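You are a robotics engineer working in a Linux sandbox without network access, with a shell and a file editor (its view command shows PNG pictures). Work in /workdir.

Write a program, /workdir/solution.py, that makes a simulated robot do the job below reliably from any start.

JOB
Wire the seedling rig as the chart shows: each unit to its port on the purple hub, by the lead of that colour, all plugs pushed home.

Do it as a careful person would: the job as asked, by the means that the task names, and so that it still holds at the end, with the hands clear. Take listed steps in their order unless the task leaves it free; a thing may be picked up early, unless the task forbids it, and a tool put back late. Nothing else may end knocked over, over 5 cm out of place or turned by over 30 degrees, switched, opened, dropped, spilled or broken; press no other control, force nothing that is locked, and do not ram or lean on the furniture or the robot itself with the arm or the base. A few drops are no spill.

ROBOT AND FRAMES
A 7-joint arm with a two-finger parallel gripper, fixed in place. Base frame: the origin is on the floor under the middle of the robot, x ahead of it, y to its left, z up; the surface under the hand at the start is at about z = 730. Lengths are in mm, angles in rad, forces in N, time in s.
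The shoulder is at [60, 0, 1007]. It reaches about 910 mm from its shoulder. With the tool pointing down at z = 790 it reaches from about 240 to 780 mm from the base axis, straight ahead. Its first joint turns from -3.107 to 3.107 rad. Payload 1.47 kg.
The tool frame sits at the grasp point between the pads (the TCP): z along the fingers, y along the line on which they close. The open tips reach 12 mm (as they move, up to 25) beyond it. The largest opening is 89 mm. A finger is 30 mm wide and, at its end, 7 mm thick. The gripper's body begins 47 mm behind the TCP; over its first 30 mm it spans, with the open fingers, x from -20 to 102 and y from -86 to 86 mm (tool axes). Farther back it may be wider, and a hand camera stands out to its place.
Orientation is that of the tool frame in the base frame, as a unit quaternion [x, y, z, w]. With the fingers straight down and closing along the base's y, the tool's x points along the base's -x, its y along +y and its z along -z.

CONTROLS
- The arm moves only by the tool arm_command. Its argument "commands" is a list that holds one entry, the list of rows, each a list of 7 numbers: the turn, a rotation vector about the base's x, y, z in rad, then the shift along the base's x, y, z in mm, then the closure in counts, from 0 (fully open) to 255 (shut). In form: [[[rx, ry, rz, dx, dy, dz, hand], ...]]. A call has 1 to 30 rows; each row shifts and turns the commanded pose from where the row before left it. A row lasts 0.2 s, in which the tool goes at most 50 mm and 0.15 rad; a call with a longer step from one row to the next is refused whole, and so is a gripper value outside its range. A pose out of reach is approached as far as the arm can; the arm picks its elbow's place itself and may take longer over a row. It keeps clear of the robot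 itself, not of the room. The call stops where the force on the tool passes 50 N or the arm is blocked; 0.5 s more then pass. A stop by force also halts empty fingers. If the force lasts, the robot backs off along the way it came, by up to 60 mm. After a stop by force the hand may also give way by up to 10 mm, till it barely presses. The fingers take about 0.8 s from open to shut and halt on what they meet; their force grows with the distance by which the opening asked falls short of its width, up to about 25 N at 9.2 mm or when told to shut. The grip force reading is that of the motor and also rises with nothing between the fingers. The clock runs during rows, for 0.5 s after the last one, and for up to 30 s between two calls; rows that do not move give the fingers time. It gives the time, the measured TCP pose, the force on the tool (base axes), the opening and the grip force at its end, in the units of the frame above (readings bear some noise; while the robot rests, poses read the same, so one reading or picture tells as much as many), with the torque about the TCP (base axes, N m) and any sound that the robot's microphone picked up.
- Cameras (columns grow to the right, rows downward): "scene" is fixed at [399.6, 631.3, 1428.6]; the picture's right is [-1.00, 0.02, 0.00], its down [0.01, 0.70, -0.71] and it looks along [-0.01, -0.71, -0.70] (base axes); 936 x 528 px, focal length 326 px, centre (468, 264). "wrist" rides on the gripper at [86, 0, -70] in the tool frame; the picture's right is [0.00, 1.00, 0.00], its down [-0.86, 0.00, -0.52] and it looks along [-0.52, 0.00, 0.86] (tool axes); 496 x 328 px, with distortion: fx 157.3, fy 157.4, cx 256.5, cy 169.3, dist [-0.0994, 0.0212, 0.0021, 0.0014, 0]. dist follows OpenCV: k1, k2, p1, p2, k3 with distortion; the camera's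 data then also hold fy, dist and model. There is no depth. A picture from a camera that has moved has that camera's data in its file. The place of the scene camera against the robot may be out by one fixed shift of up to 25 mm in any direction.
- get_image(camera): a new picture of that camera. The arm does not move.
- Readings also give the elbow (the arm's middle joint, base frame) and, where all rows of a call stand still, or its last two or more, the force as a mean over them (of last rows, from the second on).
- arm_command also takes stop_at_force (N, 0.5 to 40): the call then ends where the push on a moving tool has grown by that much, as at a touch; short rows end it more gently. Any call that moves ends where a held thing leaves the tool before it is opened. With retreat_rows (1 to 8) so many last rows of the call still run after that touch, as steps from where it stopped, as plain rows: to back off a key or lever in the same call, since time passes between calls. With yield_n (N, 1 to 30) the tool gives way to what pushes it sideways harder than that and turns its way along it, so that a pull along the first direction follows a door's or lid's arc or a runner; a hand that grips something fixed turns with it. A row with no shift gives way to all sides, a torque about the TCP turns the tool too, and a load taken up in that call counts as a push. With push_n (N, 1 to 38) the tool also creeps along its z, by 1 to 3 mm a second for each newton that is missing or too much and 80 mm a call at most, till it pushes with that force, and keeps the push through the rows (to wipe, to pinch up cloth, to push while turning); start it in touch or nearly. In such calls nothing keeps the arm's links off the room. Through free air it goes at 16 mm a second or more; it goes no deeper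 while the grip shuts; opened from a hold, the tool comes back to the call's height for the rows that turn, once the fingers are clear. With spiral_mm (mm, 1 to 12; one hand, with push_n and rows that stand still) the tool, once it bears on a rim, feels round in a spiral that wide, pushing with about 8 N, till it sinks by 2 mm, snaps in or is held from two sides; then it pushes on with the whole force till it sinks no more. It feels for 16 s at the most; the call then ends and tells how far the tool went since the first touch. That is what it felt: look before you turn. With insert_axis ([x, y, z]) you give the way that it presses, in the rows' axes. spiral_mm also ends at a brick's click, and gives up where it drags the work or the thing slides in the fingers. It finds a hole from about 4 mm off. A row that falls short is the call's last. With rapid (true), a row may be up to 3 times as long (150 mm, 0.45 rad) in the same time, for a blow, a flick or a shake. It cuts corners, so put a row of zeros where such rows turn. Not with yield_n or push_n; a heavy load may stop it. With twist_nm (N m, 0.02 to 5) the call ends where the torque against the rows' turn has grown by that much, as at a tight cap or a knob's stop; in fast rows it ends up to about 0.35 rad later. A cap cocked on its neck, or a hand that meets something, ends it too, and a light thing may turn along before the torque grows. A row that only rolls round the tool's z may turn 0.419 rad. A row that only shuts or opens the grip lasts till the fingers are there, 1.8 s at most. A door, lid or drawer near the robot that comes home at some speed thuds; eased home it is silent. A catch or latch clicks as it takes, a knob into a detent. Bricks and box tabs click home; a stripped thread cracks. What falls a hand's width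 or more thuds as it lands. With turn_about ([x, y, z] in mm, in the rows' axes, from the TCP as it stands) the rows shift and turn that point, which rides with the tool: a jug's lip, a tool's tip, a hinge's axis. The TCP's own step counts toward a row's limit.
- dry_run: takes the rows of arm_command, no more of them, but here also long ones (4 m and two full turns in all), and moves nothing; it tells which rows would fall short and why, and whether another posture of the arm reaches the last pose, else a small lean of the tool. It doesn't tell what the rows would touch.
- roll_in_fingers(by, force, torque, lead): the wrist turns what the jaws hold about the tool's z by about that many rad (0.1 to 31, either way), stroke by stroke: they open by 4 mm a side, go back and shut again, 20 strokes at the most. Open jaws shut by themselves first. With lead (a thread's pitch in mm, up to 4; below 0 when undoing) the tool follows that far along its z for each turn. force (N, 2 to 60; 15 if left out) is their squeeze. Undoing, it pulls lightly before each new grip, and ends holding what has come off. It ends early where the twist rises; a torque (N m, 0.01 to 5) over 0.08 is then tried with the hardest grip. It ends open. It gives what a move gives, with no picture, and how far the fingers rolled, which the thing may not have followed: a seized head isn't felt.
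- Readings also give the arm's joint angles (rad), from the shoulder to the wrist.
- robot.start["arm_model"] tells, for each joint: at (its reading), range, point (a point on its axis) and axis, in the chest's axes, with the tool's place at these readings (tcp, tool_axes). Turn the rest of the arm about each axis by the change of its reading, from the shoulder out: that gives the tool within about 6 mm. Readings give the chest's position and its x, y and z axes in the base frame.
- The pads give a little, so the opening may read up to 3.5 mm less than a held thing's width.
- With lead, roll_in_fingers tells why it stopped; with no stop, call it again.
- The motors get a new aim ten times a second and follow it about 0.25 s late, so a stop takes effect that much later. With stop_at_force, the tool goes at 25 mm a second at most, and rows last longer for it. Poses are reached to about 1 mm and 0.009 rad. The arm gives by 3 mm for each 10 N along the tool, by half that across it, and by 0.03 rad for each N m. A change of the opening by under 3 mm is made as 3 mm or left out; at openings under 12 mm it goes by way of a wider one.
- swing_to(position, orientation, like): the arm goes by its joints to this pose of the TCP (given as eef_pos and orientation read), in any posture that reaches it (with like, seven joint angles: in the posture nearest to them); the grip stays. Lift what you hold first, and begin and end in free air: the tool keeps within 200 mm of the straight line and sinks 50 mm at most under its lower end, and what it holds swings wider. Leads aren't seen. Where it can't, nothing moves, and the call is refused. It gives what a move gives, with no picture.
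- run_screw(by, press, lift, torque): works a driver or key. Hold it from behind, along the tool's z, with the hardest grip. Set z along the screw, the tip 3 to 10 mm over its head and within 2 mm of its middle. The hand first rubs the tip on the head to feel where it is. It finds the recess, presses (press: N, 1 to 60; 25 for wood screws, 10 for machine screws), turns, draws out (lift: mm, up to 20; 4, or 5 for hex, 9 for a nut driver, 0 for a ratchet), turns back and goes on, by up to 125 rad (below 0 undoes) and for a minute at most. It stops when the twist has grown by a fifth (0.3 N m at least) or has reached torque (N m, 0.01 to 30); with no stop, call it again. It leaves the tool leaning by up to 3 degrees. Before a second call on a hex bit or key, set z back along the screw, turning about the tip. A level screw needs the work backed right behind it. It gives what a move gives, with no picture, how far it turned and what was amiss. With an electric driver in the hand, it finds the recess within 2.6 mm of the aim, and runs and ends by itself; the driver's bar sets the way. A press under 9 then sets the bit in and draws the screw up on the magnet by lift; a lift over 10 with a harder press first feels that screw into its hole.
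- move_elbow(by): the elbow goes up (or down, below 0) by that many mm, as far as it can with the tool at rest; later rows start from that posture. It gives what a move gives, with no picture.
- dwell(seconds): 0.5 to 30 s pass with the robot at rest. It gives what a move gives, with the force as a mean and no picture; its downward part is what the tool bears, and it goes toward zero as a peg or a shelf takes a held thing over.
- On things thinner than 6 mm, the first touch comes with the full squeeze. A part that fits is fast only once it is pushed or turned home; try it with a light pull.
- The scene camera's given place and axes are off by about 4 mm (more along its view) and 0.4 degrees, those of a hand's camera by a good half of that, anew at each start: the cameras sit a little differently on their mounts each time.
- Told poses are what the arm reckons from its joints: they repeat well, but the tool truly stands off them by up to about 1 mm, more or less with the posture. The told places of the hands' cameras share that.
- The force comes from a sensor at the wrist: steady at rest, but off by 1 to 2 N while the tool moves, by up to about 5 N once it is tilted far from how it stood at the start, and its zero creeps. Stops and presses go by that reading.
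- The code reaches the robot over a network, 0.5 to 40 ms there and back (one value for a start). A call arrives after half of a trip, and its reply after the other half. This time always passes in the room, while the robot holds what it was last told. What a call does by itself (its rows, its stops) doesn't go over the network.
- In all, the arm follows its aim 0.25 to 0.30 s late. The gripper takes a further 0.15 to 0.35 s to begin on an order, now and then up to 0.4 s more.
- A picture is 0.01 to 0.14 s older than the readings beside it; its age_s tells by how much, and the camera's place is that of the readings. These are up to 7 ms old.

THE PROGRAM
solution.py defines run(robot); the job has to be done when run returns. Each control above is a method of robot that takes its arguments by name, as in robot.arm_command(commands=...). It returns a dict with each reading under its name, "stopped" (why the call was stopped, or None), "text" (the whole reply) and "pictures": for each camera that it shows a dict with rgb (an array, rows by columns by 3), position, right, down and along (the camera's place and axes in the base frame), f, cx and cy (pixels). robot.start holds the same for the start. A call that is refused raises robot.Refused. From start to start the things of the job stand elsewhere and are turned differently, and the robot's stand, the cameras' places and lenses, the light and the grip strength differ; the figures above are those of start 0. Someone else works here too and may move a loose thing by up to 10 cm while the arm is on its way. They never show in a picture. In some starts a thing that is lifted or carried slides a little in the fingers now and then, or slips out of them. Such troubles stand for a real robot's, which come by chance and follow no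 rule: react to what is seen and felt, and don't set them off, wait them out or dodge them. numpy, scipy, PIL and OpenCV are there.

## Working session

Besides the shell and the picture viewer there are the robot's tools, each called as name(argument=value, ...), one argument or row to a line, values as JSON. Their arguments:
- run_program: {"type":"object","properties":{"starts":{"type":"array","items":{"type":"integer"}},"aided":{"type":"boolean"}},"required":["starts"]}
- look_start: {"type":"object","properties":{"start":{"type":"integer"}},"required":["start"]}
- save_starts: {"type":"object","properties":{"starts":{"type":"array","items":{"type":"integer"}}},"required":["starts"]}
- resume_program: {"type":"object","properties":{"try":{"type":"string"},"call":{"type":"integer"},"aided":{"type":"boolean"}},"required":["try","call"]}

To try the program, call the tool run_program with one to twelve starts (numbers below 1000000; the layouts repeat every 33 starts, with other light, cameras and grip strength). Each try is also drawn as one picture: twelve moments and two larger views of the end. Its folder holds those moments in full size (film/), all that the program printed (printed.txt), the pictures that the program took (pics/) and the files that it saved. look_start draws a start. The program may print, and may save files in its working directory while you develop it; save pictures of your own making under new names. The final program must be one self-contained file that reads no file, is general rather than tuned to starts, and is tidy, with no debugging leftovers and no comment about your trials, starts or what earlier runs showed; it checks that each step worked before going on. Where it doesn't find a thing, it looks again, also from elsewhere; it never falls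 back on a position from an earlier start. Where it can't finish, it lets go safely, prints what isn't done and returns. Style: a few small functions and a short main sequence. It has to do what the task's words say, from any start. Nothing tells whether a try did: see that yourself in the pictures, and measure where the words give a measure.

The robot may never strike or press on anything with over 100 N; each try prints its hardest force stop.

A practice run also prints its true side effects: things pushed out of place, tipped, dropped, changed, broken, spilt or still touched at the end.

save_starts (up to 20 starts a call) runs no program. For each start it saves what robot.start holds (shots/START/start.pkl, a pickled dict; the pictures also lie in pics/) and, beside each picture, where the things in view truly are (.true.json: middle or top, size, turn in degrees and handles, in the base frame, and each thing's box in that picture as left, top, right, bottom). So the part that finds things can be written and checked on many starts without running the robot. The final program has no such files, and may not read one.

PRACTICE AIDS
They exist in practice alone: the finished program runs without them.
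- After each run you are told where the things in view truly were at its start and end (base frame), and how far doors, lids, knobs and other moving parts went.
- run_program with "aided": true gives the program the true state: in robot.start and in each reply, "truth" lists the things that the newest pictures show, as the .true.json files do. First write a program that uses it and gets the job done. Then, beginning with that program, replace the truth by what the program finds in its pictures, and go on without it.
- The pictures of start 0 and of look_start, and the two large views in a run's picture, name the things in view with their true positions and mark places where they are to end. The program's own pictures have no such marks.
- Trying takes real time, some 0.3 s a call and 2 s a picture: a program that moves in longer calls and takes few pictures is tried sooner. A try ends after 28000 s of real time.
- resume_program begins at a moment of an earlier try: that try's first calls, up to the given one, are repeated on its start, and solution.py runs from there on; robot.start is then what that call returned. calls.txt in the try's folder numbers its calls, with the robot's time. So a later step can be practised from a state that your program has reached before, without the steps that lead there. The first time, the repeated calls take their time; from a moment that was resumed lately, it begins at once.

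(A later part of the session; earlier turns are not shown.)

```bash
cd /workdir && cat src/30_rig.py src/40_see.py
```

```text
class View:
    """A picture and its camera. The mount is a turn and a shift of the camera, in its own axes."""

    def __init__(self, picture, origin, frame, mount):
        self.picture, self.rgb = picture, np.asarray(picture["rgb"], np.float32)
        axes = frame.T @ np.column_stack([picture[name] for name in ("right", "down", "along")])
        self.place = (np.array(picture["position"]) - origin) @ frame + axes @ mount[3:]
        self.axes = axes @ turn(mount[:3])

    def project(self, points):
        """The column and the row at which each point shows."""
        lens, seen = self.picture, (points - self.place) @ self.axes
        depth = np.maximum(seen[..., 2], 1e-3)
        x, y = np.clip(seen[..., 0] / depth, -9, 9), np.clip(seen[..., 1] / depth, -9, 9)
        k1, k2, p1, p2, k3 = lens.get("dist", np.zeros(5))
        r = x * x + y * y
        scale = 1 + r * (k1 + r * (k2 + r * k3))
        return (lens["cx"] + lens["f"] * (x * scale + 2 * p1 * x * y + p2 * (r + 2 * x * x)),
                lens["cy"] + lens.get("fy", lens["f"]) * (y * scale + 2 * p2 * x * y + p1 * (r + 2 * y * y)))

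    def sample(self, image, points):
        """What an image of this view holds at a two-way table of points."""
        columns, rows = self.project(points)
        return cv2.remap(image, columns.astype(np.float32), rows.astype(np.float32), cv2.INTER_LINEAR)


def grid(centre, half_x, half_y, pitch):
    x, y = (pitch * np.arange(-int(half / pitch), int(half / pitch) + 1) for half in (half_x, half_y))
    return np.stack(np.broadcast_arrays(x[:, None], y[None], 0.0), -1) + centre


def shades(rgb):
    """Red over green, blue over green and lightness, as logarithms."""
    red, green, blue = np.moveaxis(np.log(rgb + 8), -1, 0)
    return np.stack([red - green, blue - green, (red + green + blue) / 3], -1)


def evenly(mask):
    return (mask / mask.sum()).astype(np.float32)


def spot_rig(picture):
    """The (score, origin, yaw) of the best match for the purple hub with its ports and the units behind."""
    view, points = View(picture, BENCH_Z * UP, np.eye(3), np.zeros(6)), grid([400, 100, DECK], 500, 700, 4)
    red, green, blue = np.moveaxis(np.log(view.sample(view.rgb, points) + 12), -1, 0)
    purple = np.clip((np.minimum(blue - green, 2 * (red - green)) - 0.05) / 0.2, 0, 1)
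    light = (red + green + blue) / 3
    light = np.clip((light - cv2.GaussianBlur(light, (0, 0), 5)) / 0.4, -1, 1)
    best = (0.0, None, None)
    for yaw in np.radians(np.arange(-90, 120, 2)):
        x, y, _ = np.moveaxis(grid([0, 0, 0], 220, 220, 4) @ turn(yaw * UP), -1, 0)
        to_port = np.hypot(x, np.min([np.abs(y - port[1]) for port in PORTS.values()], 0))
        units = (np.abs(x - 97) < 30) & (np.min([np.abs(y - unit[1]) for unit in UNITS.values()], 0) < 22)
        hub, inner, outer = ((np.abs(x + 9) < 27 + rim) & (np.abs(y) < 140 + rim) for rim in (0, 14, 32))
        hub, ports = hub & (to_port > 15), evenly(to_port < 11)
        score = (cv2.filter2D(purple, -1, evenly(hub) - evenly(outer & ~inner) - ports / 2)
                 + cv2.filter2D(light, -1, (ports - evenly(hub & (x > -12)) + evenly(units)) / 2))
        if score.max() > best[0]:
            best = (score.max(), points.reshape(-1, 3)[score.argmax()] + (BENCH_Z - DECK) * UP, yaw)
    return best


def find_rig(arm):
    """Put the arm's frame roughly on the rig: a match counts once a look from above it agrees."""
    score, origin, yaw = max(map(spot_rig, arm.robot.start["pictures"].values()), key=lambda match: match[0])
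    for bearing in (0.4, 1.0, -0.3, 0.7, 0.1, 1.4):
        if score < 0.6:
            origin, yaw = BENCH_Z * UP + 450 * toward(bearing), bearing
        arm.set_frame(origin, yaw)
        score, origin, yaw = spot_rig(look_at(arm, (-60, 0), 350, (0, 0.5, -0.5)).picture)
        if score > 0.6 and np.linalg.norm(origin - arm.origin) < 30:
            arm.set_frame(origin, yaw)
            return
    raise Trouble("the rig was not found")


def spot_holes(view, radius):
    """Each socket whose dark hole shows within a radius of its place, with the hole's pixel."""
    for socket in SOCKETS.values():
        points = grid(socket, radius + 12, radius + 12, 0.4)
        grey = np.log(view.sample(view.rgb, points).mean(2) + 8)
        dark = cv2.GaussianBlur(grey, (0, 0), 1.5 / 0.4)
        ring = np.min([np.roll(dark, (int(15 * np.cos(a)), int(15 * np.sin(a))), (0, 1))
                       for a in np.arange(8) * np.pi / 4], 0)
        depth = np.where(np.linalg.norm(points - socket, axis=2) < radius, ring - dark, 0)
        if depth.max() > 0.12:
            weight = np.maximum(depth - 0.6 * depth.max(), 0)
            yield socket, np.array(view.project(np.tensordot(weight, points, 2) / weight.sum()))


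def measure_rig(arm):
    """Fit the rig's place and the hand camera's mount to the sockets, seen from all sides."""
    pictures = []
    for y, heading in ((0, 0.0), (90, 1.3), (90, 2.6), (-90, -1.3), (-90, -2.6)):
        try:
            pictures.append(look_at(arm, (45, y), 240, heading + np.array([0, -0.3, 0.3])).picture)
        except Trouble:
            continue
    origin, yaw = arm.origin, arm.chain.yaw

    def views(fit):
        return [View(picture, origin + fit[:3], turn((yaw + fit[3]) * UP), fit[4:]) for picture in pictures]

    def misses(fit, holes):
        return np.concatenate([np.array(view.project(socket)) - pixel
                               for view, found in zip(views(fit), holes) for socket, pixel in found])

    fit, spread = np.zeros(10), np.array([30, 30, 0.5, 0.1, 0.01, 0.01, 0.01, 4, 4, 4])
    for radius in (12, 12, 5, 3):
        holes = [list(spot_holes(view, radius)) for view in views(fit)]
        if sum(map(len, holes)) < 12:
            raise Trouble("too few sockets show")
        fit = least_squares(lambda f: np.r_[misses(f, holes) / 0.3, f / spread], fit, loss="soft_l1", x_scale=spread).x
    note("calib", len(pictures), sum(map(len, holes)), np.round(fit, 4).tolist(), np.percentile(np.abs(misses(fit, holes)), [50, 90]).round(2))  # DEV
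    if np.median(np.abs(misses(fit, holes))) > 0.6:
        raise Trouble("the sockets don't fit the rig")
    bench = views(fit)[0].sample(pictures[0]["rgb"], grid([-90, 0, 0], 25, 250, 4))
    arm.mount, arm.tint = fit[4:], np.median(shades(np.float32(bench[bench.any(2)])), 0)
    arm.set_frame(origin + fit[:3], yaw + fit[3])


class Sight:
    """A picture of the hand camera, read for leads."""

    def __init__(self, arm, view):
        self.view, self.hand = view, (arm.place, arm.axes, arm.width)
        seen = shades(view.rgb) - arm.tint
        around = cv2.medianBlur(np.uint8(np.clip(128 + 50 * seen, 0, 255)), 23) / 50 - 128 / 50
        self.clutter = np.float32(np.clip(np.linalg.norm((seen - around) * (1, 1, 0.6), axis=2) / 0.12 - 1, 0, 1))
        self.vivid = {name: np.clip((seen[..., :2] @ hue / np.dot(hue, hue) - floor) / (1 - floor), 0, 1.1)
                      for name, (*hue, floor) in HUES.items()}
        self.vivid["green"] *= self.vivid["blue"] < 0.2
        grey = 0.4 * self.vivid.pop("grey")
        self.maps = dict(self.vivid, white=grey + 1.8 * seen[..., 2], black=grey - 0.8 * seen[..., 2])

    def shows(self, points):
        """Which points lie in the picture and not behind the hand."""
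        place, axes, width = self.hand
        eye, rays = (self.view.place - place) @ axes, (points - self.view.place) @ axes
        shows = self.view.sample(np.ones_like(self.view.rgb[..., 0]), points) > 0.99
        for x in (HALF_PAD + 2, 0, -HALF_PAD):
            _, y, z = np.moveaxis(eye + rays * ((x - eye[0]) / np.minimum(rays[..., :1], -1e-3)), -1, 0)
            off = np.abs(y) - width / 2
            shows &= ~((z < TIP + 3) & (off > -2) & (off < 16 + 0.75 * (TIP - z)) | (z < -38) & (np.abs(y) < 90))
        return shows

    def mess(self, place, heading, ahead, aside):
        """How much (0 to 1) of some strips of bench about a place is covered, or can't be seen."""
        points = np.array([[place + a * toward(heading) + b * toward(heading + np.pi / 2) for a in ahead] for b in aside])
        points[..., 2] -= 3
        return np.where(self.shows(points), self.view.sample(self.clutter, points), 0.1).mean()

    def read(self, colour, points):
        """How much the points look like a lead (1 above the bench), and which of them tell."""
        others = np.max([image for name, image in self.vivid.items() if name != colour], 0)
        seen, other = (self.view.sample(np.float32(image), points) for image in (self.maps[colour], others))
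        return seen, self.shows(points) & (other < (0.2 if colour in ("white", "black") else 0.3 + seen))

    def match(self, colour, places, ways):
        """How well (up to 1) a plug fits with its body's middle at each place and its pin along each way."""
        ahead, aside, _ = grid([-6, 0, 0], 27, 12, 1.5).reshape(-1, 3).T
        half = np.interp(ahead, (-BODY / 2 - RELIEF, -BODY / 2 - 1, -BODY / 2 + 1), (2.2, 4.2, RADIUS))
        shape = np.clip(0.5 + np.minimum(half - np.abs(aside), BODY / 2 - ahead) / 2.5, 0, 1)
        across = np.cross(ways, places - self.view.place)
        across /= np.linalg.norm(across, axis=1)[:, None]
        points = places[:, None] + ahead[:, None] * ways[:, None] + aside[:, None] * across[:, None]
        seen, tells = self.read(colour, points)
        weight = tells * np.where((ahead > BODY / 2 + 1) & (np.abs(aside) < 3.5), 0.1, 1.0) + 1e-6
        weight /= weight.sum(1, keepdims=True)
        seen, model = (part - (weight * part).sum(1, keepdims=True) for part in (seen, shape))
        both, own = (weight * seen * model).sum(1), (weight * model * model).sum(1) + 1e-6
        likeness = both / np.sqrt(own * ((weight * seen * seen).sum(1) + 1e-6))
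        body = (np.abs(ahead) < BODY / 2 + 3) & (np.abs(aside) < RADIUS)
        return likeness * np.clip(both / own / 0.6, 0, 1) * np.clip(tells[:, body].mean(1) / 0.8, 0, 1)

    def best_of(self, colour, place, step, headings):
        trials = list(itertools.product(grid(place, step, step, step).reshape(-1, 3), headings))
        scores = self.match(colour, np.array([spot for spot, _ in trials]), np.array([toward(h) for _, h in trials]))
        return Plug(*trials[scores.argmax()], scores.max())

    def fit(self, colour, place):
        """The lying plug that fits best near a place."""
        rough, fits = self.best_of(colour, place, 3.0, np.arange(20) * np.pi / 10), []
        for plug in (rough, rough._replace(heading=rough.heading + np.pi)):
            for step in (3.0, 3.0, 1.5, 1.5, 0.8, 0.4):
                plug = self.best_of(colour, plug.place, step, wrap(plug.heading + step * np.array([0, -0.05, 0.05])))
            fits.append(plug)
        plug = max(fits, key=lambda plug: plug.score)
        spine = plug.place + np.linspace(-30, 20, 11)[None, :, None] * toward(plug.heading)
        return plug._replace(score=plug.score * (0.5 + 0.5 * self.shows(spine).mean()))

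    def plugs(self, colour, centre, reach):
        """The plugs of a lead that lie within reach of a centre, best first."""
        points = grid(centre, reach + 20, reach + 20, 2)
        points[..., 2] = ground(points) + RADIUS
        seen, tells = self.read(colour, points)
        blur = lambda image, width: cv2.GaussianBlur(np.float32(image), (0, 0), width)
        bump = blur(seen * tells, 2.2) / (blur(tells, 2.2) + 0.02) - blur(seen * tells, 7) / (blur(tells, 7) + 0.02)
        x, y, _ = np.moveaxis(points, -1, 0)
        bump *= tells & (x > -200) & (x < 155) & (np.abs(y - 20) < 580) & (np.hypot(x - centre[0], y - centre[1]) < reach)
        peaks = (bump == cv2.dilate(bump, np.ones((7, 7)))) & (bump > 0.15) & (ground(points, 10) < DECK)
        found = []
        for plug in sorted((self.fit(colour, place) for place in points[peaks][np.argsort(-bump[peaks])[:10]]),
                           key=lambda plug: -plug.score):
            if plug.score > 0.6 and all(np.linalg.norm(plug.place - other.place) > 11 for other in found):
                found.append(plug)
        return found
```

```bash
cd /workdir && cat src/50_plan.py src/60_work.py src/dev.py
```

```text
Plan = namedtuple("Plan", "plug posture pick way")


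def hold_point(lean):
    """The middle of the line along which the pads hold a plug that was taken from the bench."""
    corner, above = np.array([-HALF_PAD, 0, TIP]), RADIUS - 1.3
    ahead, _, up = axes_of([0, 0, 0, 0, lean])
    return corner + above * up + min(HALF_PAD, above / np.tan(2 * lean + 1e-6)) * ahead


def pin_point(colour):
    """Where the tip of the pin is, in the tool frame, once a plug is taken to be pushed in."""
    return hold_point(TAKE) + (BEHIND + BODY / 2 + PIN[colour]) * axes_of([0, 0, 0, 0, TAKE])[0]


def taking(plug, heading, lean):
    """The pose in which the fingers are about a lying plug."""
    return pose_with(hold_point(lean), plug.place - (lean == TAKE) * BEHIND * toward(plug.heading), heading, lean)


def lifted(pick, goal):
    """The way up from a pick. It starts toward the goal, so that a taut cord gets slack."""
    high = aloft(pick)
    high[:2] += 0.35 * (goal - pick)[:2]
    return [raised(pick, 15), high]


def best_plan(arm, plug, pick, ways):
    """The cheapest of some (cost, poses) ways that the arm can follow from a pick, or None."""
    chain, best = arm.chain, (np.inf, None)
    starts = chain.postures(aloft(pick), arm.posture)
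    picks, ease = chain.follow(starts, steps([aloft(pick), pick]))
    starts, picks, ease = starts[ease > 0.1], picks[ease > 0.1], ease[ease > 0.1]
    for extra, way in ways if len(starts) else ():
        least = np.minimum(ease, chain.follow(picks, steps([pick, *way]))[1])
        cost = extra + 0.3 * np.abs(starts[:, 2]) + 4 * np.maximum(0.35 - least, 0) + np.where(least > 0.1, 0, np.inf)
        if cost.min() < best[0]:
            best = cost.min(), Plan(plug, starts[cost.argmin()], pick, way)
    return best[1]


def plan_plugging(arm, colour, plug, name, seated):
    """How to take a plug where it lies and bring it upright into a socket, or None."""
    pick, socket, ways = taking(plug, plug.heading, TAKE), SOCKETS[name], []
    pads = pick[:3] + grid([0, 0, 0], 25, 20, 5) @ turn(plug.heading * UP).T
    if plug.place[2] > RADIUS + 1 or ground(pads, 3).any():
        return None
    side = socket[1] if name in PORTS else np.clip(1.7 * socket[1], -230, 230) * (abs(socket[1]) > 50)
    for skew in (0.3, 0.45, 0.6) if name in UNITS else (0.3, 0.6, 0.85):
        for heading in np.pi * np.array([-3, -1, 1, 3]) + [[skew], [-skew]]:
            for heading in heading[np.abs(heading - plug.heading) < 4.2]:
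                home = pose_with(pin_point(colour), socket - PIN[colour] * UP, heading, TAKE - np.pi / 2)
                via = aloft(np.array([-90, side, 0, heading, 0]))
                camera = home[:3] + 120 * toward(heading)
                crowd = sum(np.linalg.norm((SOCKETS[other] - camera)[:2]) < 25 for other in seated)
                ways.append((0.3 * abs(heading - plug.heading) + crowd, [*lifted(pick, via), via, aloft(home), home]))
    return best_plan(arm, plug, pick, ways)


def free_places(sight, plug, name, anchor):
    """Places on the bench to lay a plug for its socket, best first. Anchor is where its cord is fast."""
    places = []
    for x, y, heading in itertools.product(range(-160, -90, 20), range(-380, 381, 20), (-1.9, -1.57, -1.2, 1.2, 1.57, 1.9)):
        place = np.array([x, y, RADIUS])
        trail = (plug.place if anchor is None else anchor) - place
        if np.linalg.norm(place - SOCKETS[name]) > 380 or anchor is not None and np.linalg.norm(trail) > 300:
            continue
        cost = (40 * sight.mess(place, heading, range(-45, 36, 5), range(-24, 25, 4))
                + np.linalg.norm(place - plug.place) / 300 + abs(x + 125) / 80
                + 0.6 * toward(heading) @ trail / (np.linalg.norm(trail) + 30))
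        places.append((cost, Plug(place, heading, 1.0)))
    return [place for _, place in sorted(places, key=lambda entry: entry[0])]


def plan_laying(arm, plug, goal):
    """How to take a plug from above and lay it down as the goal lies, or None."""
    for lean, flip in itertools.product((0.0, 0.35, 0.7), (np.pi, 0.0)):
        pick, ways = taking(plug, plug.heading + flip, lean), []
        short = wrap(goal.heading - plug.heading)
        for by in (short, short - 2 * np.pi * np.sign(short))[:1 + (abs(short) > 2.2)]:
            down = taking(goal, pick[3] + by, lean)
            ways.append((abs(by), [*lifted(pick, down), aloft(down), down]))
        plan = best_plan(arm, plug, pick, ways)
        if plan:
            return plan
    return None
def let_go(arm, by=35.0):
    """Open the fingers and draw them back along themselves."""
    arm.open_to(OPEN)
    arm.shift(-by * arm.axes[:, 2], 3)
    arm.go(aloft(arm.pose))


def take(arm, colour, plan):
    """Take a lying plug as planned, after a last look from close by."""
    arm.open_to(OPEN)
    travel(arm, aloft(plan.pick), plan.posture)
    arm.go(raised(plan.pick, 50))
    plug = Sight(arm, arm.look()).fit(colour, plan.plug.place)
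    turned = wrap(plug.heading - plan.plug.heading)
    note("close look", fmt(plug), "planned", fmt(plan.plug), truth_near(arm, colour, plug.place))  # DEV
    if plug.score < 0.7 or abs(turned) > 0.25:
        raise Trouble("the plug doesn't lie where it did")
    pick = taking(plug, plan.pick[3] + turned, plan.pick[4])
    arm.go(raised(pick, 15))
    arm.settle(raised(pick, 15))
    arm.rest()
    arm.rows([(np.zeros(3), -by * UP) for by in [3] * 3 + [1] * 10], stop_at_force=3)
    note("touch", np.round(arm.pose - pick, 2).tolist())  # DEV
    if arm.place[2] > pick[2] + 1.2:
        raise Trouble("something lies under the fingers")
    arm.shift([*(pick[:3] - arm.place)[:2], 1.5])
    arm.open_to(0)
    note("grip", arm.width, np.round(arm.pose - pick, 2).tolist())  # DEV
    if abs(arm.width - 2 * RADIUS) > 1.5:
        raise Trouble("the fingers did not shut on the plug alone")


def carry(arm, *poses):
    if not arm.go(*poses, stride=25) or arm.width < RADIUS:
        raise Trouble("the plug was lost or caught on the way")


def lay_down(arm, way):
    """Carry the held plug along a way and set it down at its end."""
    carry(arm, *way[:-1], raised(way[-1], 14))
    arm.shift([0, 0, -14], 7, stop_at_force=3)
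    let_go(arm)


def find_hole(arm, home, depth):
    """Tap about the socket with the pin until it sinks in. Returns the force reading without load."""
    rim = raised(home, depth)
    arm.settle(raised(rim, 5))
    arm.rest(3)
    zero = arm.force
    taps = [np.zeros(3)] + [gap * toward(home[3] + a * 2 * np.pi / count)
                            for gap, count in ((1.8, 6), (3.5, 12)) for a in range(count)]
    for tap in taps:
        arm.shift([*(rim[:3] + tap - arm.place)[:2], 0])
        arm.shift((rim[2] - 5 - arm.place[2]) * UP, 10, stop_at_force=3)
        note("tap", np.round(tap, 1).tolist(), np.round(arm.pose - rim, 2).tolist(), np.round(arm.force - zero, 1).tolist())  # DEV
        if arm.place[2] < rim[2] - 2:
            return zero
        arm.shift(2.5 * UP)
    raise Trouble("the pin did not find the hole")


def push_home(arm, zero, floor):
    """Push down in small steps, giving way sideways. Tells whether the plug snapped in."""
    heard = len(arm.sounds)
    for _ in range(45):
        load = arm.force - zero
        note("push", np.round(arm.pose, 2).tolist(), np.round(load, 1).tolist(), "left", round(arm.place[2] - floor, 1))  # DEV
        if "snap" in arm.sounds[heard:] or load[2] > 18 or arm.place[2] < floor - 6:
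            break
        arm.shift([*np.clip(0.2 * load[:2], -0.8, 0.8), -1.2 if np.linalg.norm(load[:2]) < 2 else -0.4])
    for _ in range(4):
        load = arm.force - zero
        if np.linalg.norm(load) > 2:
            arm.shift(load * (0.2, 0.2, 0.35))
    return "snap" in arm.sounds[heard:]


def plug_in(arm, colour, way):
    """Carry the held plug along a way and push it home at its end."""
    home = way[-1]
    carry(arm, *way[:2])
    arm.look()  # DEV
    carry(arm, *way[2:-1])
    arm.look()  # DEV
    carry(arm, raised(home, PIN[colour] + 5))
    arm.look()  # DEV
    note("hover", truth_near(arm, colour, arm.place), "tip", np.round(arm.place + arm.axes @ pin_point(colour), 1).tolist())  # DEV
    zero = find_hole(arm, home, PIN[colour])
    snapped = push_home(arm, zero, home[2])
    let_go(arm)
    if not snapped:
        raise Trouble("the plug did not snap in")


class Job:
    """What is plugged in so far, and where the loose plugs were last seen."""

    TOUR = [(-80, 300), (-80, -300), (-90, 0), (-60, 470), (-60, -450), (60, 320), (60, -320), (-100, 160), (-100, -160)]

    def __init__(self, arm):
        self.arm, self.seated, self.hints = arm, {}, {colour: [] for colour in PIN}

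    def survey(self):
        for spot in self.TOUR[:2]:
            sight = Sight(self.arm, look_at(self.arm, spot, 270, (0, 0.4, -0.4)))
            for colour in PIN:
                self.hints[colour] += [plug.place for plug in sight.plugs(colour, np.array([*spot, 0]), 250) if plug.score > 0.8][:1]

    def search(self, colour):
        """A sight and the loose plugs of a lead in it."""
        for spot in self.hints[colour] + self.TOUR:
            sight = Sight(self.arm, look_at(self.arm, spot, 250, (0, 0.5, -0.5)))
            plugs = [plug for plug in sight.plugs(colour, np.array([*spot[:2], 0]), 200) if plug.score > 0.82][:2]
            note("search", colour, np.round(spot[:2]).tolist(), [fmt(plug) for plug in plugs])  # DEV
            if plugs:
                self.hints[colour] = [plug.place for plug in plugs]
                return sight, plugs
        raise Trouble("no loose plug was found")

    def connect(self, colour, name):
        """Put a plug of a lead into a socket."""
        arm = self.arm
        anchor = next((SOCKETS[other] for other, lead in self.seated.items() if lead == colour), None)
        for _ in range(3):
            sight, plugs = self.search(colour)
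            mess = [sight.mess(plug.place, plug.heading, range(-22, 12, 3), (-20, -16, -12, 12, 16, 20)) for plug in plugs]
            note("mess", np.round(mess, 2).tolist())  # DEV
            plugs = [plugs[i] for i in np.argsort(mess) if mess[i] < min(mess) + 0.03]
            for plug in plugs:
                plan = plan_plugging(arm, colour, plug, name, self.seated)
                if plan:
                    note("PLUG", colour, name, fmt(plug), "heading", round(plan.way[-1][3], 2))  # DEV
                    take(arm, colour, plan)
                    others = [place for place in self.hints[colour] if place is not plug.place]
                    self.hints[colour] = [dragged(place, SOCKETS[name]) for place in others + [plug.place]]
                    plug_in(arm, colour, plan.way)
                    self.seated[name] = colour
                    return
            plug = plugs[0]
            middle = np.array([-110, 0.6 * plug.place[1] + 0.3 * SOCKETS[name][1], 0])
            sight = Sight(arm, look_at(arm, middle, 300, (0, 0.3, -0.3)))
            for goal in free_places(sight, plug, name, anchor)[:40]:
                plan = plan_plugging(arm, colour, goal, name, self.seated) and plan_laying(arm, plug, goal)
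                if plan:
                    note("LAY", colour, fmt(plug), "to", fmt(goal), "lean", plan.pick[4])  # DEV
                    take(arm, colour, plan)
                    self.hints[colour] = [goal.place, plug.place]
                    lay_down(arm, plan.way)
                    break
            else:
                raise Trouble("no place was found to lay the plug")
        raise Trouble("the plug would not lie right")


def dragged(place, socket):
    """About where a plug ends when the other end of its cord goes to a socket."""
    off = place - socket
    return socket + off * min(1.0, 360 / np.linalg.norm(off))


def run(robot):
    arm = Arm(robot)
    arm.open_to(OPEN)
    find_rig(arm)
    measure_rig(arm)
    job = Job(arm)
    job.survey()
    for _ in range(2):
        for colour, unit, port in CHART:
            try:
                for name in (port, unit):
                    if name not in job.seated:
                        job.connect(colour, name)
            except Trouble as trouble:
                note("TROUBLE", colour, trouble)  # DEV
                let_go(arm, 10)
    print("Not done:", [name for name in SOCKETS if name not in job.seated])
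import pickle, time, traceback
LOG = []
T0 = time.time()
def note(*a):
    with open("log.txt", "a") as f:
        print(*a, file=f)
def fmt(p):
    return f"({p.place[0]:.1f},{p.place[1]:.1f},{p.place[2]:.0f} h{p.heading:.2f} s{p.score:.2f})"
class Spy:
    def __init__(s, robot):
        s.r = robot; s.start = robot.start; s.Refused = robot.Refused; s.n = 0; s.truth = robot.start.get("truth"); s.last = robot.start
    def __getattr__(s, name):
        def call(**k):
            s.n += 1
            try:
                r = getattr(s.r, name)(**k)
            except s.Refused as e:
                note(f"  #{s.n} {name} REFUSED", e); raise
            s.truth = r.get("truth", s.truth)
            if name == "get_image":
                LOG.append(dict(n=s.n, cam=k["camera"], pic=r["pictures"][k["camera"]], truth=r.get("truth"), state={a: b for a, b in s.last.items() if a not in ("pictures", "truth")}))
                note(f"  #{s.n} pic {k['camera']} {len(LOG)-1}")
            elif name != "dry_run":
                s.last = r
                opts = {a: b for a, b in k.items() if a not in ("commands", "position", "orientation", "like")}
                note(f"  #{s.n} {name[:5]}", len(k["commands"][0]) if "commands" in k else "", opts or "", "t", r["clock"], "real", round(time.time() - T0), r["eef_pos"], "F", r.get("mean force", r["ft_force"]), "w", r["grip_width"], "q", [round(v, 2) for v in r["joint angles"]], r.get("heard", ""), (r["stopped"] or "")[:110])
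                if r.get("heard") or (r["stopped"] and "stop_at_force" not in k): note(f"EVENT #{s.n}", r.get("heard", ""), (r["stopped"] or "")[:160])
            return r
        return call
def truth_near(arm, colour, place):
    out = []
    for t in arm.robot.truth or []:
        if t["name"] == colour + " plug":
            c = (np.array(t["centre"]) - arm.origin) @ arm.frame
            out.append((np.linalg.norm(c - place), f"true({c[0]:.1f},{c[1]:.1f},{c[2]:.1f} h{wrap(np.radians(t.get('yaw', 0) + 90) - arm.chain.yaw):.2f} tilt{t.get('tilt')})"))
    return min(out)[1] if out and min(out)[0] < 70 else ""
ARMS = []
_init = Arm.__init__
def _new(self, robot):
    _init(self, robot); ARMS.append(self)
Arm.__init__ = _new
_run = run
def run(robot):
    spy = Spy(robot)
    try:
        _run(spy)
    except Exception:
        note(traceback.format_exc()); print("EXC")
    arm = ARMS[0]
    try:
        for y, h in ((0, 0.0), (0, 0.0)):
            look_at(arm, (-20, 0), 300, (0, .3, -.3)); break
    except Exception:
        pass
    pickle.dump(dict(log=LOG, origin=arm.origin, frame=arm.frame, mount=arm.mount, tint=arm.tint), open("data.pkl", "wb"))
```

```bash
cd /workdir && ls runs | tail -30 && ls v
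```

```text
002_start1
004_start0
005_start0
006_start0
007_start0
008_start0
009_start1
009_start2
009_start3
009_start4
010_start10
010_start11
010_start4
010_start5
010_start6
010_start7
010_start8
010_start9
011_start0
011_start1
a.png
b.png
cols.py
crop.py
data.py
det.py
fake.py
geo.py
hand.py
hubs.pkl
lib0.py
mont.py
ortho.py
scenes0.png
scenes12.png
scenes18.png
scenes24.png
scenes30.png
scenes6.png
show.py
t1.py
t2.py
t3.py
t4.py
t5.py
t6.py
t7.py
t8.py
t9.py
tri.py
zoom.py
```

View /workdir/start0/pics/000_scene.png

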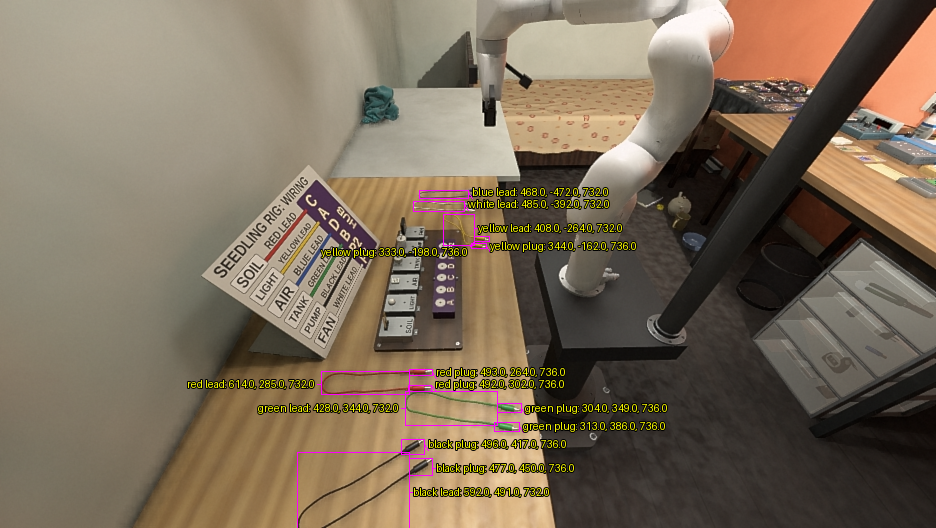

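```bash
cd /workdir && ls runs/011_start0 runs/011_start0/film && grep -v '^  #' runs/011_start0/log.txt | grep -v '^push\|^tap' | cut -c1-200 | head -150
```

```text
runs/011_start0:
calls.txt
data.pkl
film
film.png
log.txt
pics
printed.txt
solution.py

runs/011_start0/film:
00_0s.png
01_40s.png
02_80s.png
03_124s.png
04_183s.png
05_255s.png
06_354s.png
07_485s.png
08_669s.png
09_785s.png
10_923s.png
11_1076s.png
calib 5 45 [-2.5985, -2.6516, -0.0363, -0.003, -0.0053, -0.0004, -0.0032, 2.3223, 2.1962, -1.226] [0.06 0.18]
search red [40.0, 279.0] ['(41.0,317.1,6 h-3.11 s0.98)', '(41.3,279.6,6 h-3.11 s0.98)']
mess [0.07999999821186066, 0.0]
LAY red (41.3,279.6,6 h-3.11 s0.98) to (-120.0,180.0,6 h-1.90 s1.00) lean 0.0
close look (40.2,278.9,6 h-3.11 s0.97) planned (41.3,279.6,6 h-3.11 s0.98) true(38.8,278.8,6.0 h-3.12 tilt90)
touch [0.36, 0.67, -0.26, 0.0, 0.0]
grip 12.0 [-0.04, -0.93, 0.94, 0.0, 0.0]
search red [-120.0, 180.0] ['(-119.2,182.0,6 h-2.42 s0.98)']
mess [0.0]
LAY red (-119.2,182.0,6 h-2.42 s0.98) to (-120.0,260.0,6 h1.57 s1.00) lean 0.0
close look (-119.6,181.6,6 h-2.44 s0.97) planned (-119.2,182.0,6 h-2.42 s0.98) true(-120.9,180.3,6.0 h-2.44 tilt88)
touch [-0.25, 0.39, -0.46, -0.01, -0.0]
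grip 11.5 [0.55, 0.39, 1.24, -0.01, -0.0]
search red [-120.0, 260.0] ['(-119.3,259.4,6 h2.14 s0.97)']
mess [0.0]
LAY red (-119.3,259.4,6 h2.14 s0.97) to (-120.0,180.0,6 h-1.20 s1.00) lean 0.0
close look (-119.7,260.2,6 h2.14 s0.97) planned (-119.3,259.4,6 h2.14 s0.97) true(-121.2,260.3,6.0 h2.15 tilt90)
touch [-0.09, 0.09, -0.56, -6.28, 0.0]
grip 12.0 [-0.09, -0.01, 0.54, -6.28, 0.0]
TROUBLE red the plug would not lie right
search yellow [-117.0, -184.0] ['(-116.1,-184.4,6 h2.85 s0.98)', '(-106.3,-148.4,6 h2.85 s0.97)']
mess [0.0, 0.0]
LAY yellow (-116.1,-184.4,6 h2.85 s0.98) to (-140.0,-240.0,6 h-1.90 s1.00) lean 0.0
close look (-118.0,-184.0,6 h2.88 s0.95) planned (-116.1,-184.4,6 h2.85 s0.98) true(-119.8,-183.7,6.0 h2.87 tilt90)
touch [-0.35, -0.11, -0.36, -6.28, -0.0]
grip 12.0 [0.65, -0.2, 0.64, -6.28, -0.0]
search yellow [-140.0, -240.0] ['(-140.1,-239.8,6 h-2.42 s0.98)', '(-118.1,-131.1,6 h-3.12 s0.96)']
mess [0.0, 0.0]
TROUBLE yellow no place was found to lay the plug
search green [-139.0, 399.0] ['(-147.8,362.4,6 h2.92 s0.95)', '(-139.7,399.2,6 h2.94 s0.95)']
mess [0.0, 0.0]
PLUG green B (-147.8,362.4,6 h2.92 s0.95) heading 2.29
close look (-148.2,362.4,6 h2.92 s0.97) planned (-147.8,362.4,6 h2.92 s0.95) true(-150.5,363.2,6.0 h2.92 tilt90)
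touch [0.47, 0.79, -0.8, 0.0, 0.0]
grip 12.0 [-0.72, -0.22, 0.1, 0.0, 0.0]
hover true(-0.6,65.7,70.0 h2.29 tilt0) tip [-0.6, 66.3, 44.2]
EVENT #152 snap 
search green [-139.0, 397.0] ['(-92.3,292.6,6 h2.23 s0.96)']
mess [0.0]
LAY green (-92.3,292.6,6 h2.23 s0.96) to (-140.0,260.0,6 h1.90 s1.00) lean 0.0
close look (-92.3,293.7,6 h2.24 s0.96) planned (-92.3,292.6,6 h2.23 s0.96) true(-94.3,294.4,6.0 h-0.90 tilt90)
touch [0.8, 0.24, -0.36, -6.28, -0.0]
grip 12.0 [-0.6, 0.13, 0.54, -6.29, -0.0]
search green [-140.0, 260.0] ['(-148.9,257.4,6 h1.90 s0.96)']
mess [0.0]
PLUG green TANK (-148.9,257.4,6 h1.90 s0.96) heading 2.54
close look (-149.3,256.7,6 h1.90 s0.98) planned (-148.9,257.4,6 h1.90 s0.96) true(-150.2,258.2,7.0 h1.82 tilt83)
touch [0.21, 0.23, -0.9, 0.0, 0.0]
grip 12.0 [-0.78, -0.57, 0.1, 0.0, 0.0]
hover true(88.7,-37.1,69.0 h1.91 tilt6) tip [89.9, -37.2, 44.6]
EVENT #222 snap 
search white [-84.0, -341.0] ['(-83.3,-341.3,6 h2.99 s0.96)', '(-88.7,-379.3,6 h2.99 s0.94)']
mess [0.0, 0.0]
PLUG white P1 (-88.7,-379.3,6 h2.99 s0.94) heading 3.44
close look (-89.5,-379.3,6 h2.99 s0.83) planned (-88.7,-379.3,6 h2.99 s0.94) 
touch [0.15, -0.22, -0.8, -0.0, 0.0]
grip 12.0 [-0.15, 0.18, -0.0, -0.0, 0.0]
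hover true(0.8,-66.3,70.0 h-2.86 tilt1) tip [0.2, -67.4, 45.4]
EVENT #264 snap 
search white [-83.0, -341.0] ['(-82.1,-298.1,6 h-2.16 s0.95)']
mess [0.0]
LAY white (-82.1,-298.1,6 h-2.16 s0.95) to (-120.0,-300.0,6 h-1.57 s1.00) lean 0.0
close look (-84.0,-301.5,6 h-2.14 s0.89) planned (-82.1,-298.1,6 h-2.16 s0.95) true(-82.5,-297.6,6.0 h1.00 tilt90)
touch [-0.2, 0.4, -0.46, 0.0, -0.0]
grip 12.0 [0.11, -0.2, 1.04, 0.0, -0.0]
search white [-120.0, -300.0] ['(-119.2,-295.2,6 h-2.01 s0.94)']
mess [0.0]
LAY white (-119.2,-295.2,6 h-2.01 s0.94) to (-100.0,-340.0,6 h-1.90 s1.00) lean 0.0
close look (-120.7,-297.5,6 h-2.01 s0.88) planned (-119.2,-295.2,6 h-2.01 s0.94) true(-119.5,-294.7,6.0 h1.12 tilt90)
touch [-0.01, 0.19, -0.46, -0.0, 0.0]
grip 11.5 [-0.01, -0.51, 0.44, -0.0, 0.0]
search white [-100.0, -340.0] ['(-98.5,-336.6,6 h-1.96 s0.95)']
mess [0.0]
PLUG white FAN (-98.5,-336.6,6 h-1.96 s0.95) heading -2.54
close look (-98.9,-337.7,6 h-1.96 s0.87) planned (-98.5,-336.6,6 h-1.96 s0.95) 
touch [0.54, 0.17, -1.0, -0.0, -0.0]
grip 12.0 [-0.56, 0.36, 0.6, 0.01, -0.0]
hover true(91.1,-180.1,69.0 h1.42 tilt1) tip [91.2, -180.3, 45.1]
EVENT #346 snap 
search blue [-104.0, -440.0] ['(-103.3,-478.0,6 h-3.12 s0.96)', '(-103.7,-440.0,6 h-3.12 s0.96)']
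mess [0.0, 0.0]
PLUG blue D (-103.7,-440.0,6 h-3.12 s0.96) heading -2.84
close look (-103.3,-440.0,6 h-3.12 s0.97) planned (-103.7,-440.0,6 h-3.12 s0.96) true(-106.1,-439.7,6.0 h-3.12 tilt90)
touch [0.29, 0.29, -0.9, -0.0, 0.0]
grip 12.0 [-0.61, 0.49, 0.1, -0.0, 0.0]
hover true(0.7,-21.3,70.0 h-2.81 tilt1) tip [0.5, -22.1, 44.6]
EVENT #397 snap 
search blue [-79.0, -372.0] ['(-54.4,-285.7,6 h-2.01 s0.96)']
mess [0.0]
LAY blue (-54.4,-285.7,6 h-2.01 s0.96) to (-100.0,-280.0,6 h-1.57 s1.00) lean 0.0
close look (-55.5,-287.9,6 h-2.01 s0.95) planned (-54.4,-285.7,6 h-2.01 s0.96) true(-55.5,-288.5,7.0 h-1.50 tilt82)
touch [0.09, -0.24, -0.16, 0.0, 0.0]
grip 12.0 [-0.31, -0.14, 0.84, 0.0, 0.0]
search blue [-100.0, -280.0] ['(-99.6,-276.1,6 h-1.96 s0.94)']
mess [0.0]
LAY blue (-99.6,-276.1,6 h-1.96 s0.94) to (-160.0,-180.0,6 h-1.90 s1.00) lean 0.0
close look (-99.6,-278.0,6 h-1.94 s0.94) planned (-99.6,-276.1,6 h-1.96 s0.94) true(-100.6,-278.7,7.0 h-1.79 tilt85)
touch [0.43, 0.05, -0.56, -0.0, -0.0]
grip 11.5 [-0.47, 0.35, 0.84, -0.0, -0.0]
search blue [-160.0, -180.0] ['(-158.9,-180.0,6 h-2.68 s0.94)']
mess [0.0]
LAY blue (-158.9,-180.0,6 h-2.68 s0.94) to (-100.0,-280.0,6 h-1.57 s1.00) lean 0.0
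close look (-159.3,-180.4,6 h-2.68 s0.94) planned (-158.9,-180.0,6 h-2.68 s0.94) true(-160.9,-180.8,6.0 h-2.68 tilt90)
touch [-0.36, 0.17, -0.26, -0.0, 0.0]
grip 12.0 [-0.16, 0.07, 1.04, -0.0, 0.0]
TROUBLE blue the plug would not lie right
search black [23.0, 464.0] ['(40.5,432.1,6 h-2.64 s0.93)', '(22.8,465.3,6 h-2.66 s0.93)']
mess [0.0, 0.0]
TROUBLE black no place was found to lay the plug
search red [-120.0, 180.0] ['(-121.1,183.9,6 h-1.98 s0.97)']
mess [0.0]
PLUG red C (-121.1,183.9,6 h-1.98 s0.97) heading -2.54
close look (-120.7,183.2,6 h-1.98 s0.98) planned (-121.1,183.9,6 h-1.98 s0.97) true(-121.9,181.3,6.0 h-1.97 tilt90)
touch [-0.0, 0.76, -0.8, 0.0, -0.0]
grip 11.5 [0.5, -0.34, 0.3, 0.0, -0.0]
hover true(0.5,21.7,69.0 h-2.72 tilt1) tip [0.1, 21.6, 44.2]
EVENT #511 snap 
search red [-121.0, 184.0] []
search red [-80, 300] []
search red [-80, -300] []
search red [-90, 0] []
search red [-60, 470] []
search red [-60, -450] []
search red [60, 320] ['(97.0,296.6,6 h2.29 s0.98)']
mess [0.0]
LAY red (97.0,296.6,6 h2.29 s0.98) to (-120.0,280.0,6 h1.57 s1.00) lean 0.0
close look (95.9,297.7,6 h2.25 s0.97) planned (97.0,296.6,6 h2.29 s0.98) true(95.7,297.9,8.0 h-0.70 tilt73)
touch [0.4, 0.54, -0.46, -6.28, -0.0]
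grip 12.0 [-0.69, -0.66, 0.64, -6.28, -0.0]
EVENT #545 thud stopped in row 14: the held thing left the tool; the commanded pose is now the measured one
TROUBLE red the plug was lost or caught on the way
search yellow [-140.0, -240.0] ['(-140.2,-239.9,6 h-2.42 s0.98)', '(-118.3,-131.4,6 h-3.12 s0.96)']
mess [0.0, 0.0]
TROUBLE yellow no place was found to lay the plug
search blue [-100.0, -280.0] ['(-98.0,-279.6,6 h-1.88 s0.95)']
mess [0.0]
LAY blue (-98.0,-279.6,6 h-1.88 s0.95) to (-160.0,-180.0,6 h-1.90 s1.00) lean 0.0
close look (-98.4,-281.5,6 h-1.88 s0.94) planned (-98.0,-279.6,6 h-1.88 s0.95) true(-98.6,-281.6,7.0 h-1.78 tilt85)
touch [0.34, 0.16, -0.56, 0.0, 0.0]
grip 12.0 [0.14, 0.15, 0.84, 0.0, 0.0]
search blue [-160.0, -180.0] ['(-157.2,-180.8,6 h-2.66 s0.95)']
mess [0.0]
LAY blue (-157.2,-180.8,6 h-2.66 s0.95) to (-100.0,-280.0,6 h-1.57 s1.00) lean 0.0
close look (-157.6,-180.8,6 h-2.68 s0.94) planned (-157.2,-180.8,6 h-2.66 s0.95) true(-159.9,-181.8,6.0 h-2.67 tilt90)
touch [0.34, -0.02, -0.26, 0.0, 0.0]
grip 12.0 [-0.06, 0.18, 0.74, 0.0, 0.0]
search blue [-100.0, -280.0] ['(-99.2,-279.7,6 h-1.86 s0.94)']
mess [0.0]
LAY blue (-99.2,-279.7,6 h-1.86 s0.94) to (-160.0,-180.0,6 h-1.90 s1.00) lean 0.0
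close look (-99.6,-280.9,6 h-1.86 s0.94) planned (-99.2,-279.7,6 h-1.86 s0.94) true(-100.6,-281.7,7.0 h-1.79 tilt85)
```

View /workdir/runs/011_start0/film.png

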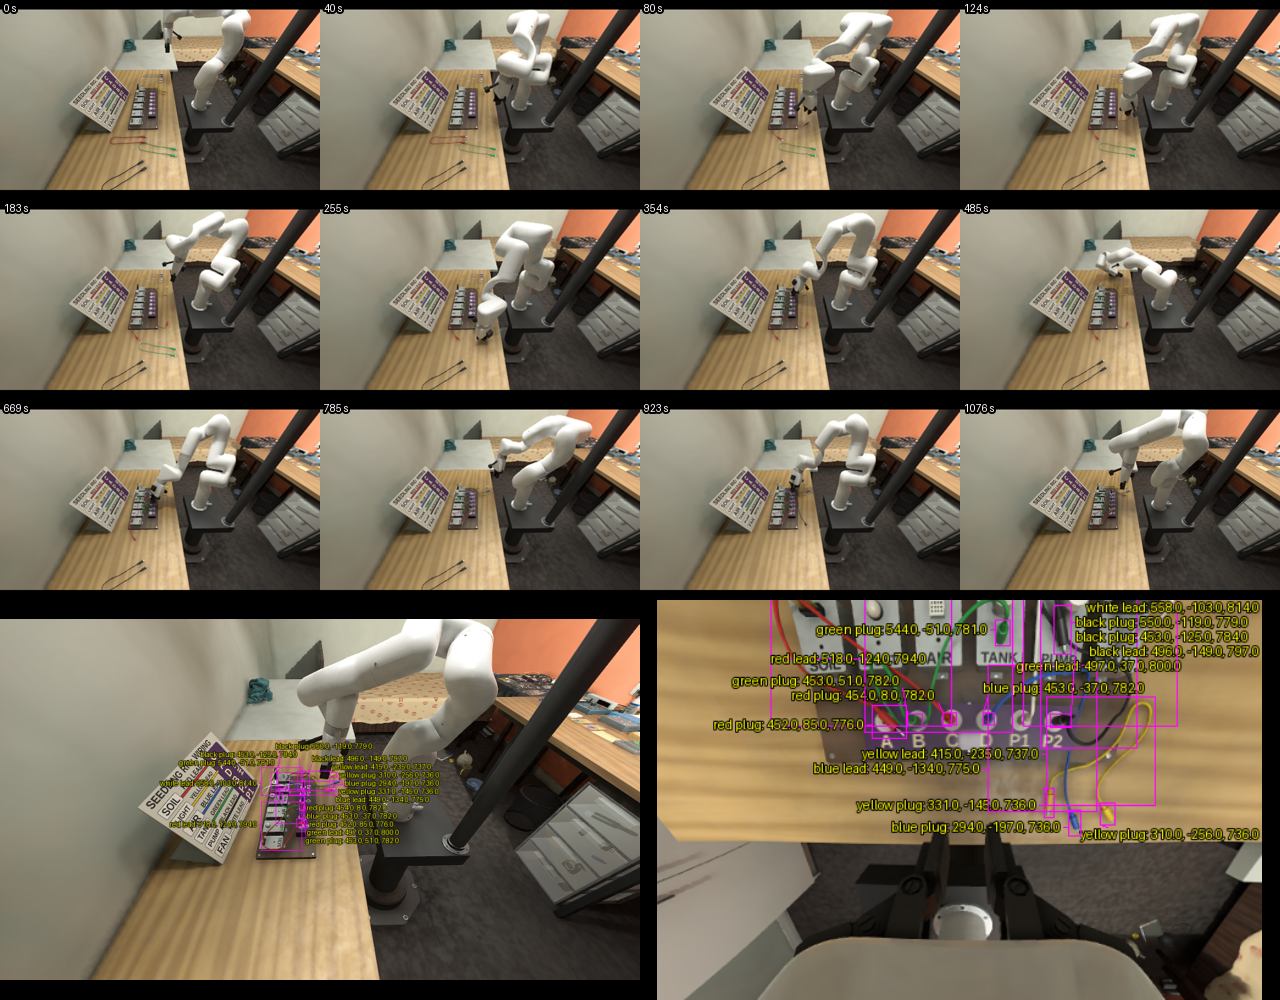

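```bash
cd /workdir && cat v/t9.py v/fake.py v/show.py; cat runs/011_start0/printed.txt | head
```

```text
import sys,time,json; sys.path.insert(0,'v')
from fake import *
S=load(); hubs=pickle.load(open('v/hubs.pkl','rb'))
class Si:
    def mess(s,*a): return 0
for st in map(int,sys.argv[1:]):
    arm=S.Arm(Fake(S,st)); arm.set_frame(hubs[st][0]-[0,0,40],hubs[st][1])
    T=json.load(open(f'shots/{st}/pics/000_scene.true.json'))['things']
    out=[];t=time.time()
    for col,unit,port in S.CHART:
        P=[]
        for x in T:
            if x['name']==col+' plug':
                h=np.radians(x['yaw']+90)-arm.chain.yaw
                if np.cos(h)>0: h+=np.pi
                P.append(S.Plug(((np.array(x['centre'])-arm.origin)@arm.frame)*[1,1,0]+[0,0,6],S.wrap(h),1))
        for p,name,anchor in zip(P,(port,unit),(None,S.SOCKETS[port])):
            if anchor is not None: p=p._replace(place=S.dragged(p.place,anchor)*[1,1,0]+[0,0,6])
            if S.plan_plugging(arm,col,p,name,{}): out.append('D'); continue
            for k,goal in enumerate(S.free_places(Si(),p,name,anchor)[:40]):
                plan=S.plan_plugging(arm,col,goal,name,{}) and S.plan_laying(arm,p,goal)
                if plan: out.append(f'{k}:{plan.pick[4]}'); break
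            else: out.append('FAIL '+col+str(p.place.round()))
    print(st,arm.chain.shoulder.round(),*out,round(time.time()-t))
import pickle, numpy as np, importlib.util, sys
from scipy.spatial.transform import Rotation
def load(path='solution.py'):
    sp=importlib.util.spec_from_file_location('S',path); S=importlib.util.module_from_spec(sp); sp.loader.exec_module(S); S.note=print; return S
class Fake:
    "kinematics-only stand-in for planning tests"
    class Refused(Exception): pass
    def __init__(s,S,start):
        s.start=pickle.load(open(f'shots/{start}/start.pkl','rb')); s.S=S; s.ch=S.Chain(s.start,np.zeros(3),np.eye(3)); s.q=np.array(s.start['joint angles']); s.w=89; s.n=0
    def rep(s):
        p,R=s.ch.forward(s.q[None])[:2]
        return {'eef_pos':p[0].tolist(),'orientation':Rotation.from_matrix(R[0]).as_quat().tolist(),'joint angles':s.q.tolist(),'stopped':None,'grip_width':s.w,'ft_force':[0,0,0],'clock':0}
    def swing_to(s,position,orientation,like): s.n+=1; s.q=np.array(like); return s.rep()
    def arm_command(s,commands,**k):
        s.n+=1
        p,R=[x[0] for x in s.ch.forward(s.q[None])[:2]]
        for r in commands[0]:
            p=p+r[3:6]; R=s.S.turn(r[:3])@R; s.w=89*(1-r[6]/255)
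            s.q=s.ch.approach(s.q[None],np.array([*p,np.arctan2(R[0,1],-R[1,1]),np.arctan2(R[2,0],-R[2,2])]),4)[0][0]
        return s.rep()
    def get_image(s,camera): return {'pictures':s.start['pictures']}
import pickle,sys,cv2,numpy as np
run=sys.argv[1]; idx=[int(a) for a in sys.argv[3:]]; cols=int(sys.argv[2])
D=pickle.load(open(f'/workdir/runs/{run}/data.pkl','rb'))
ims=[]
for i in idx or range(len(D['log'])):
    im=np.ascontiguousarray(D['log'][i]['pic']['rgb'][...,::-1]).astype(np.uint8)
    if im.shape[1]!=496: im=cv2.resize(im,(496,328))
    cv2.putText(im,f"{i} #{D['log'][i]['n']}",(3,14),0,0.5,(255,0,255),1); ims.append(im)
while len(ims)%cols: ims.append(np.zeros_like(ims[0]))
cv2.imwrite('/workdir/v/a.png',np.vstack([np.hstack(ims[i:i+cols]) for i in range(0,len(ims),cols)]))
Not done: ['A', 'SOIL', 'LIGHT', 'AIR', 'PUMP']
```

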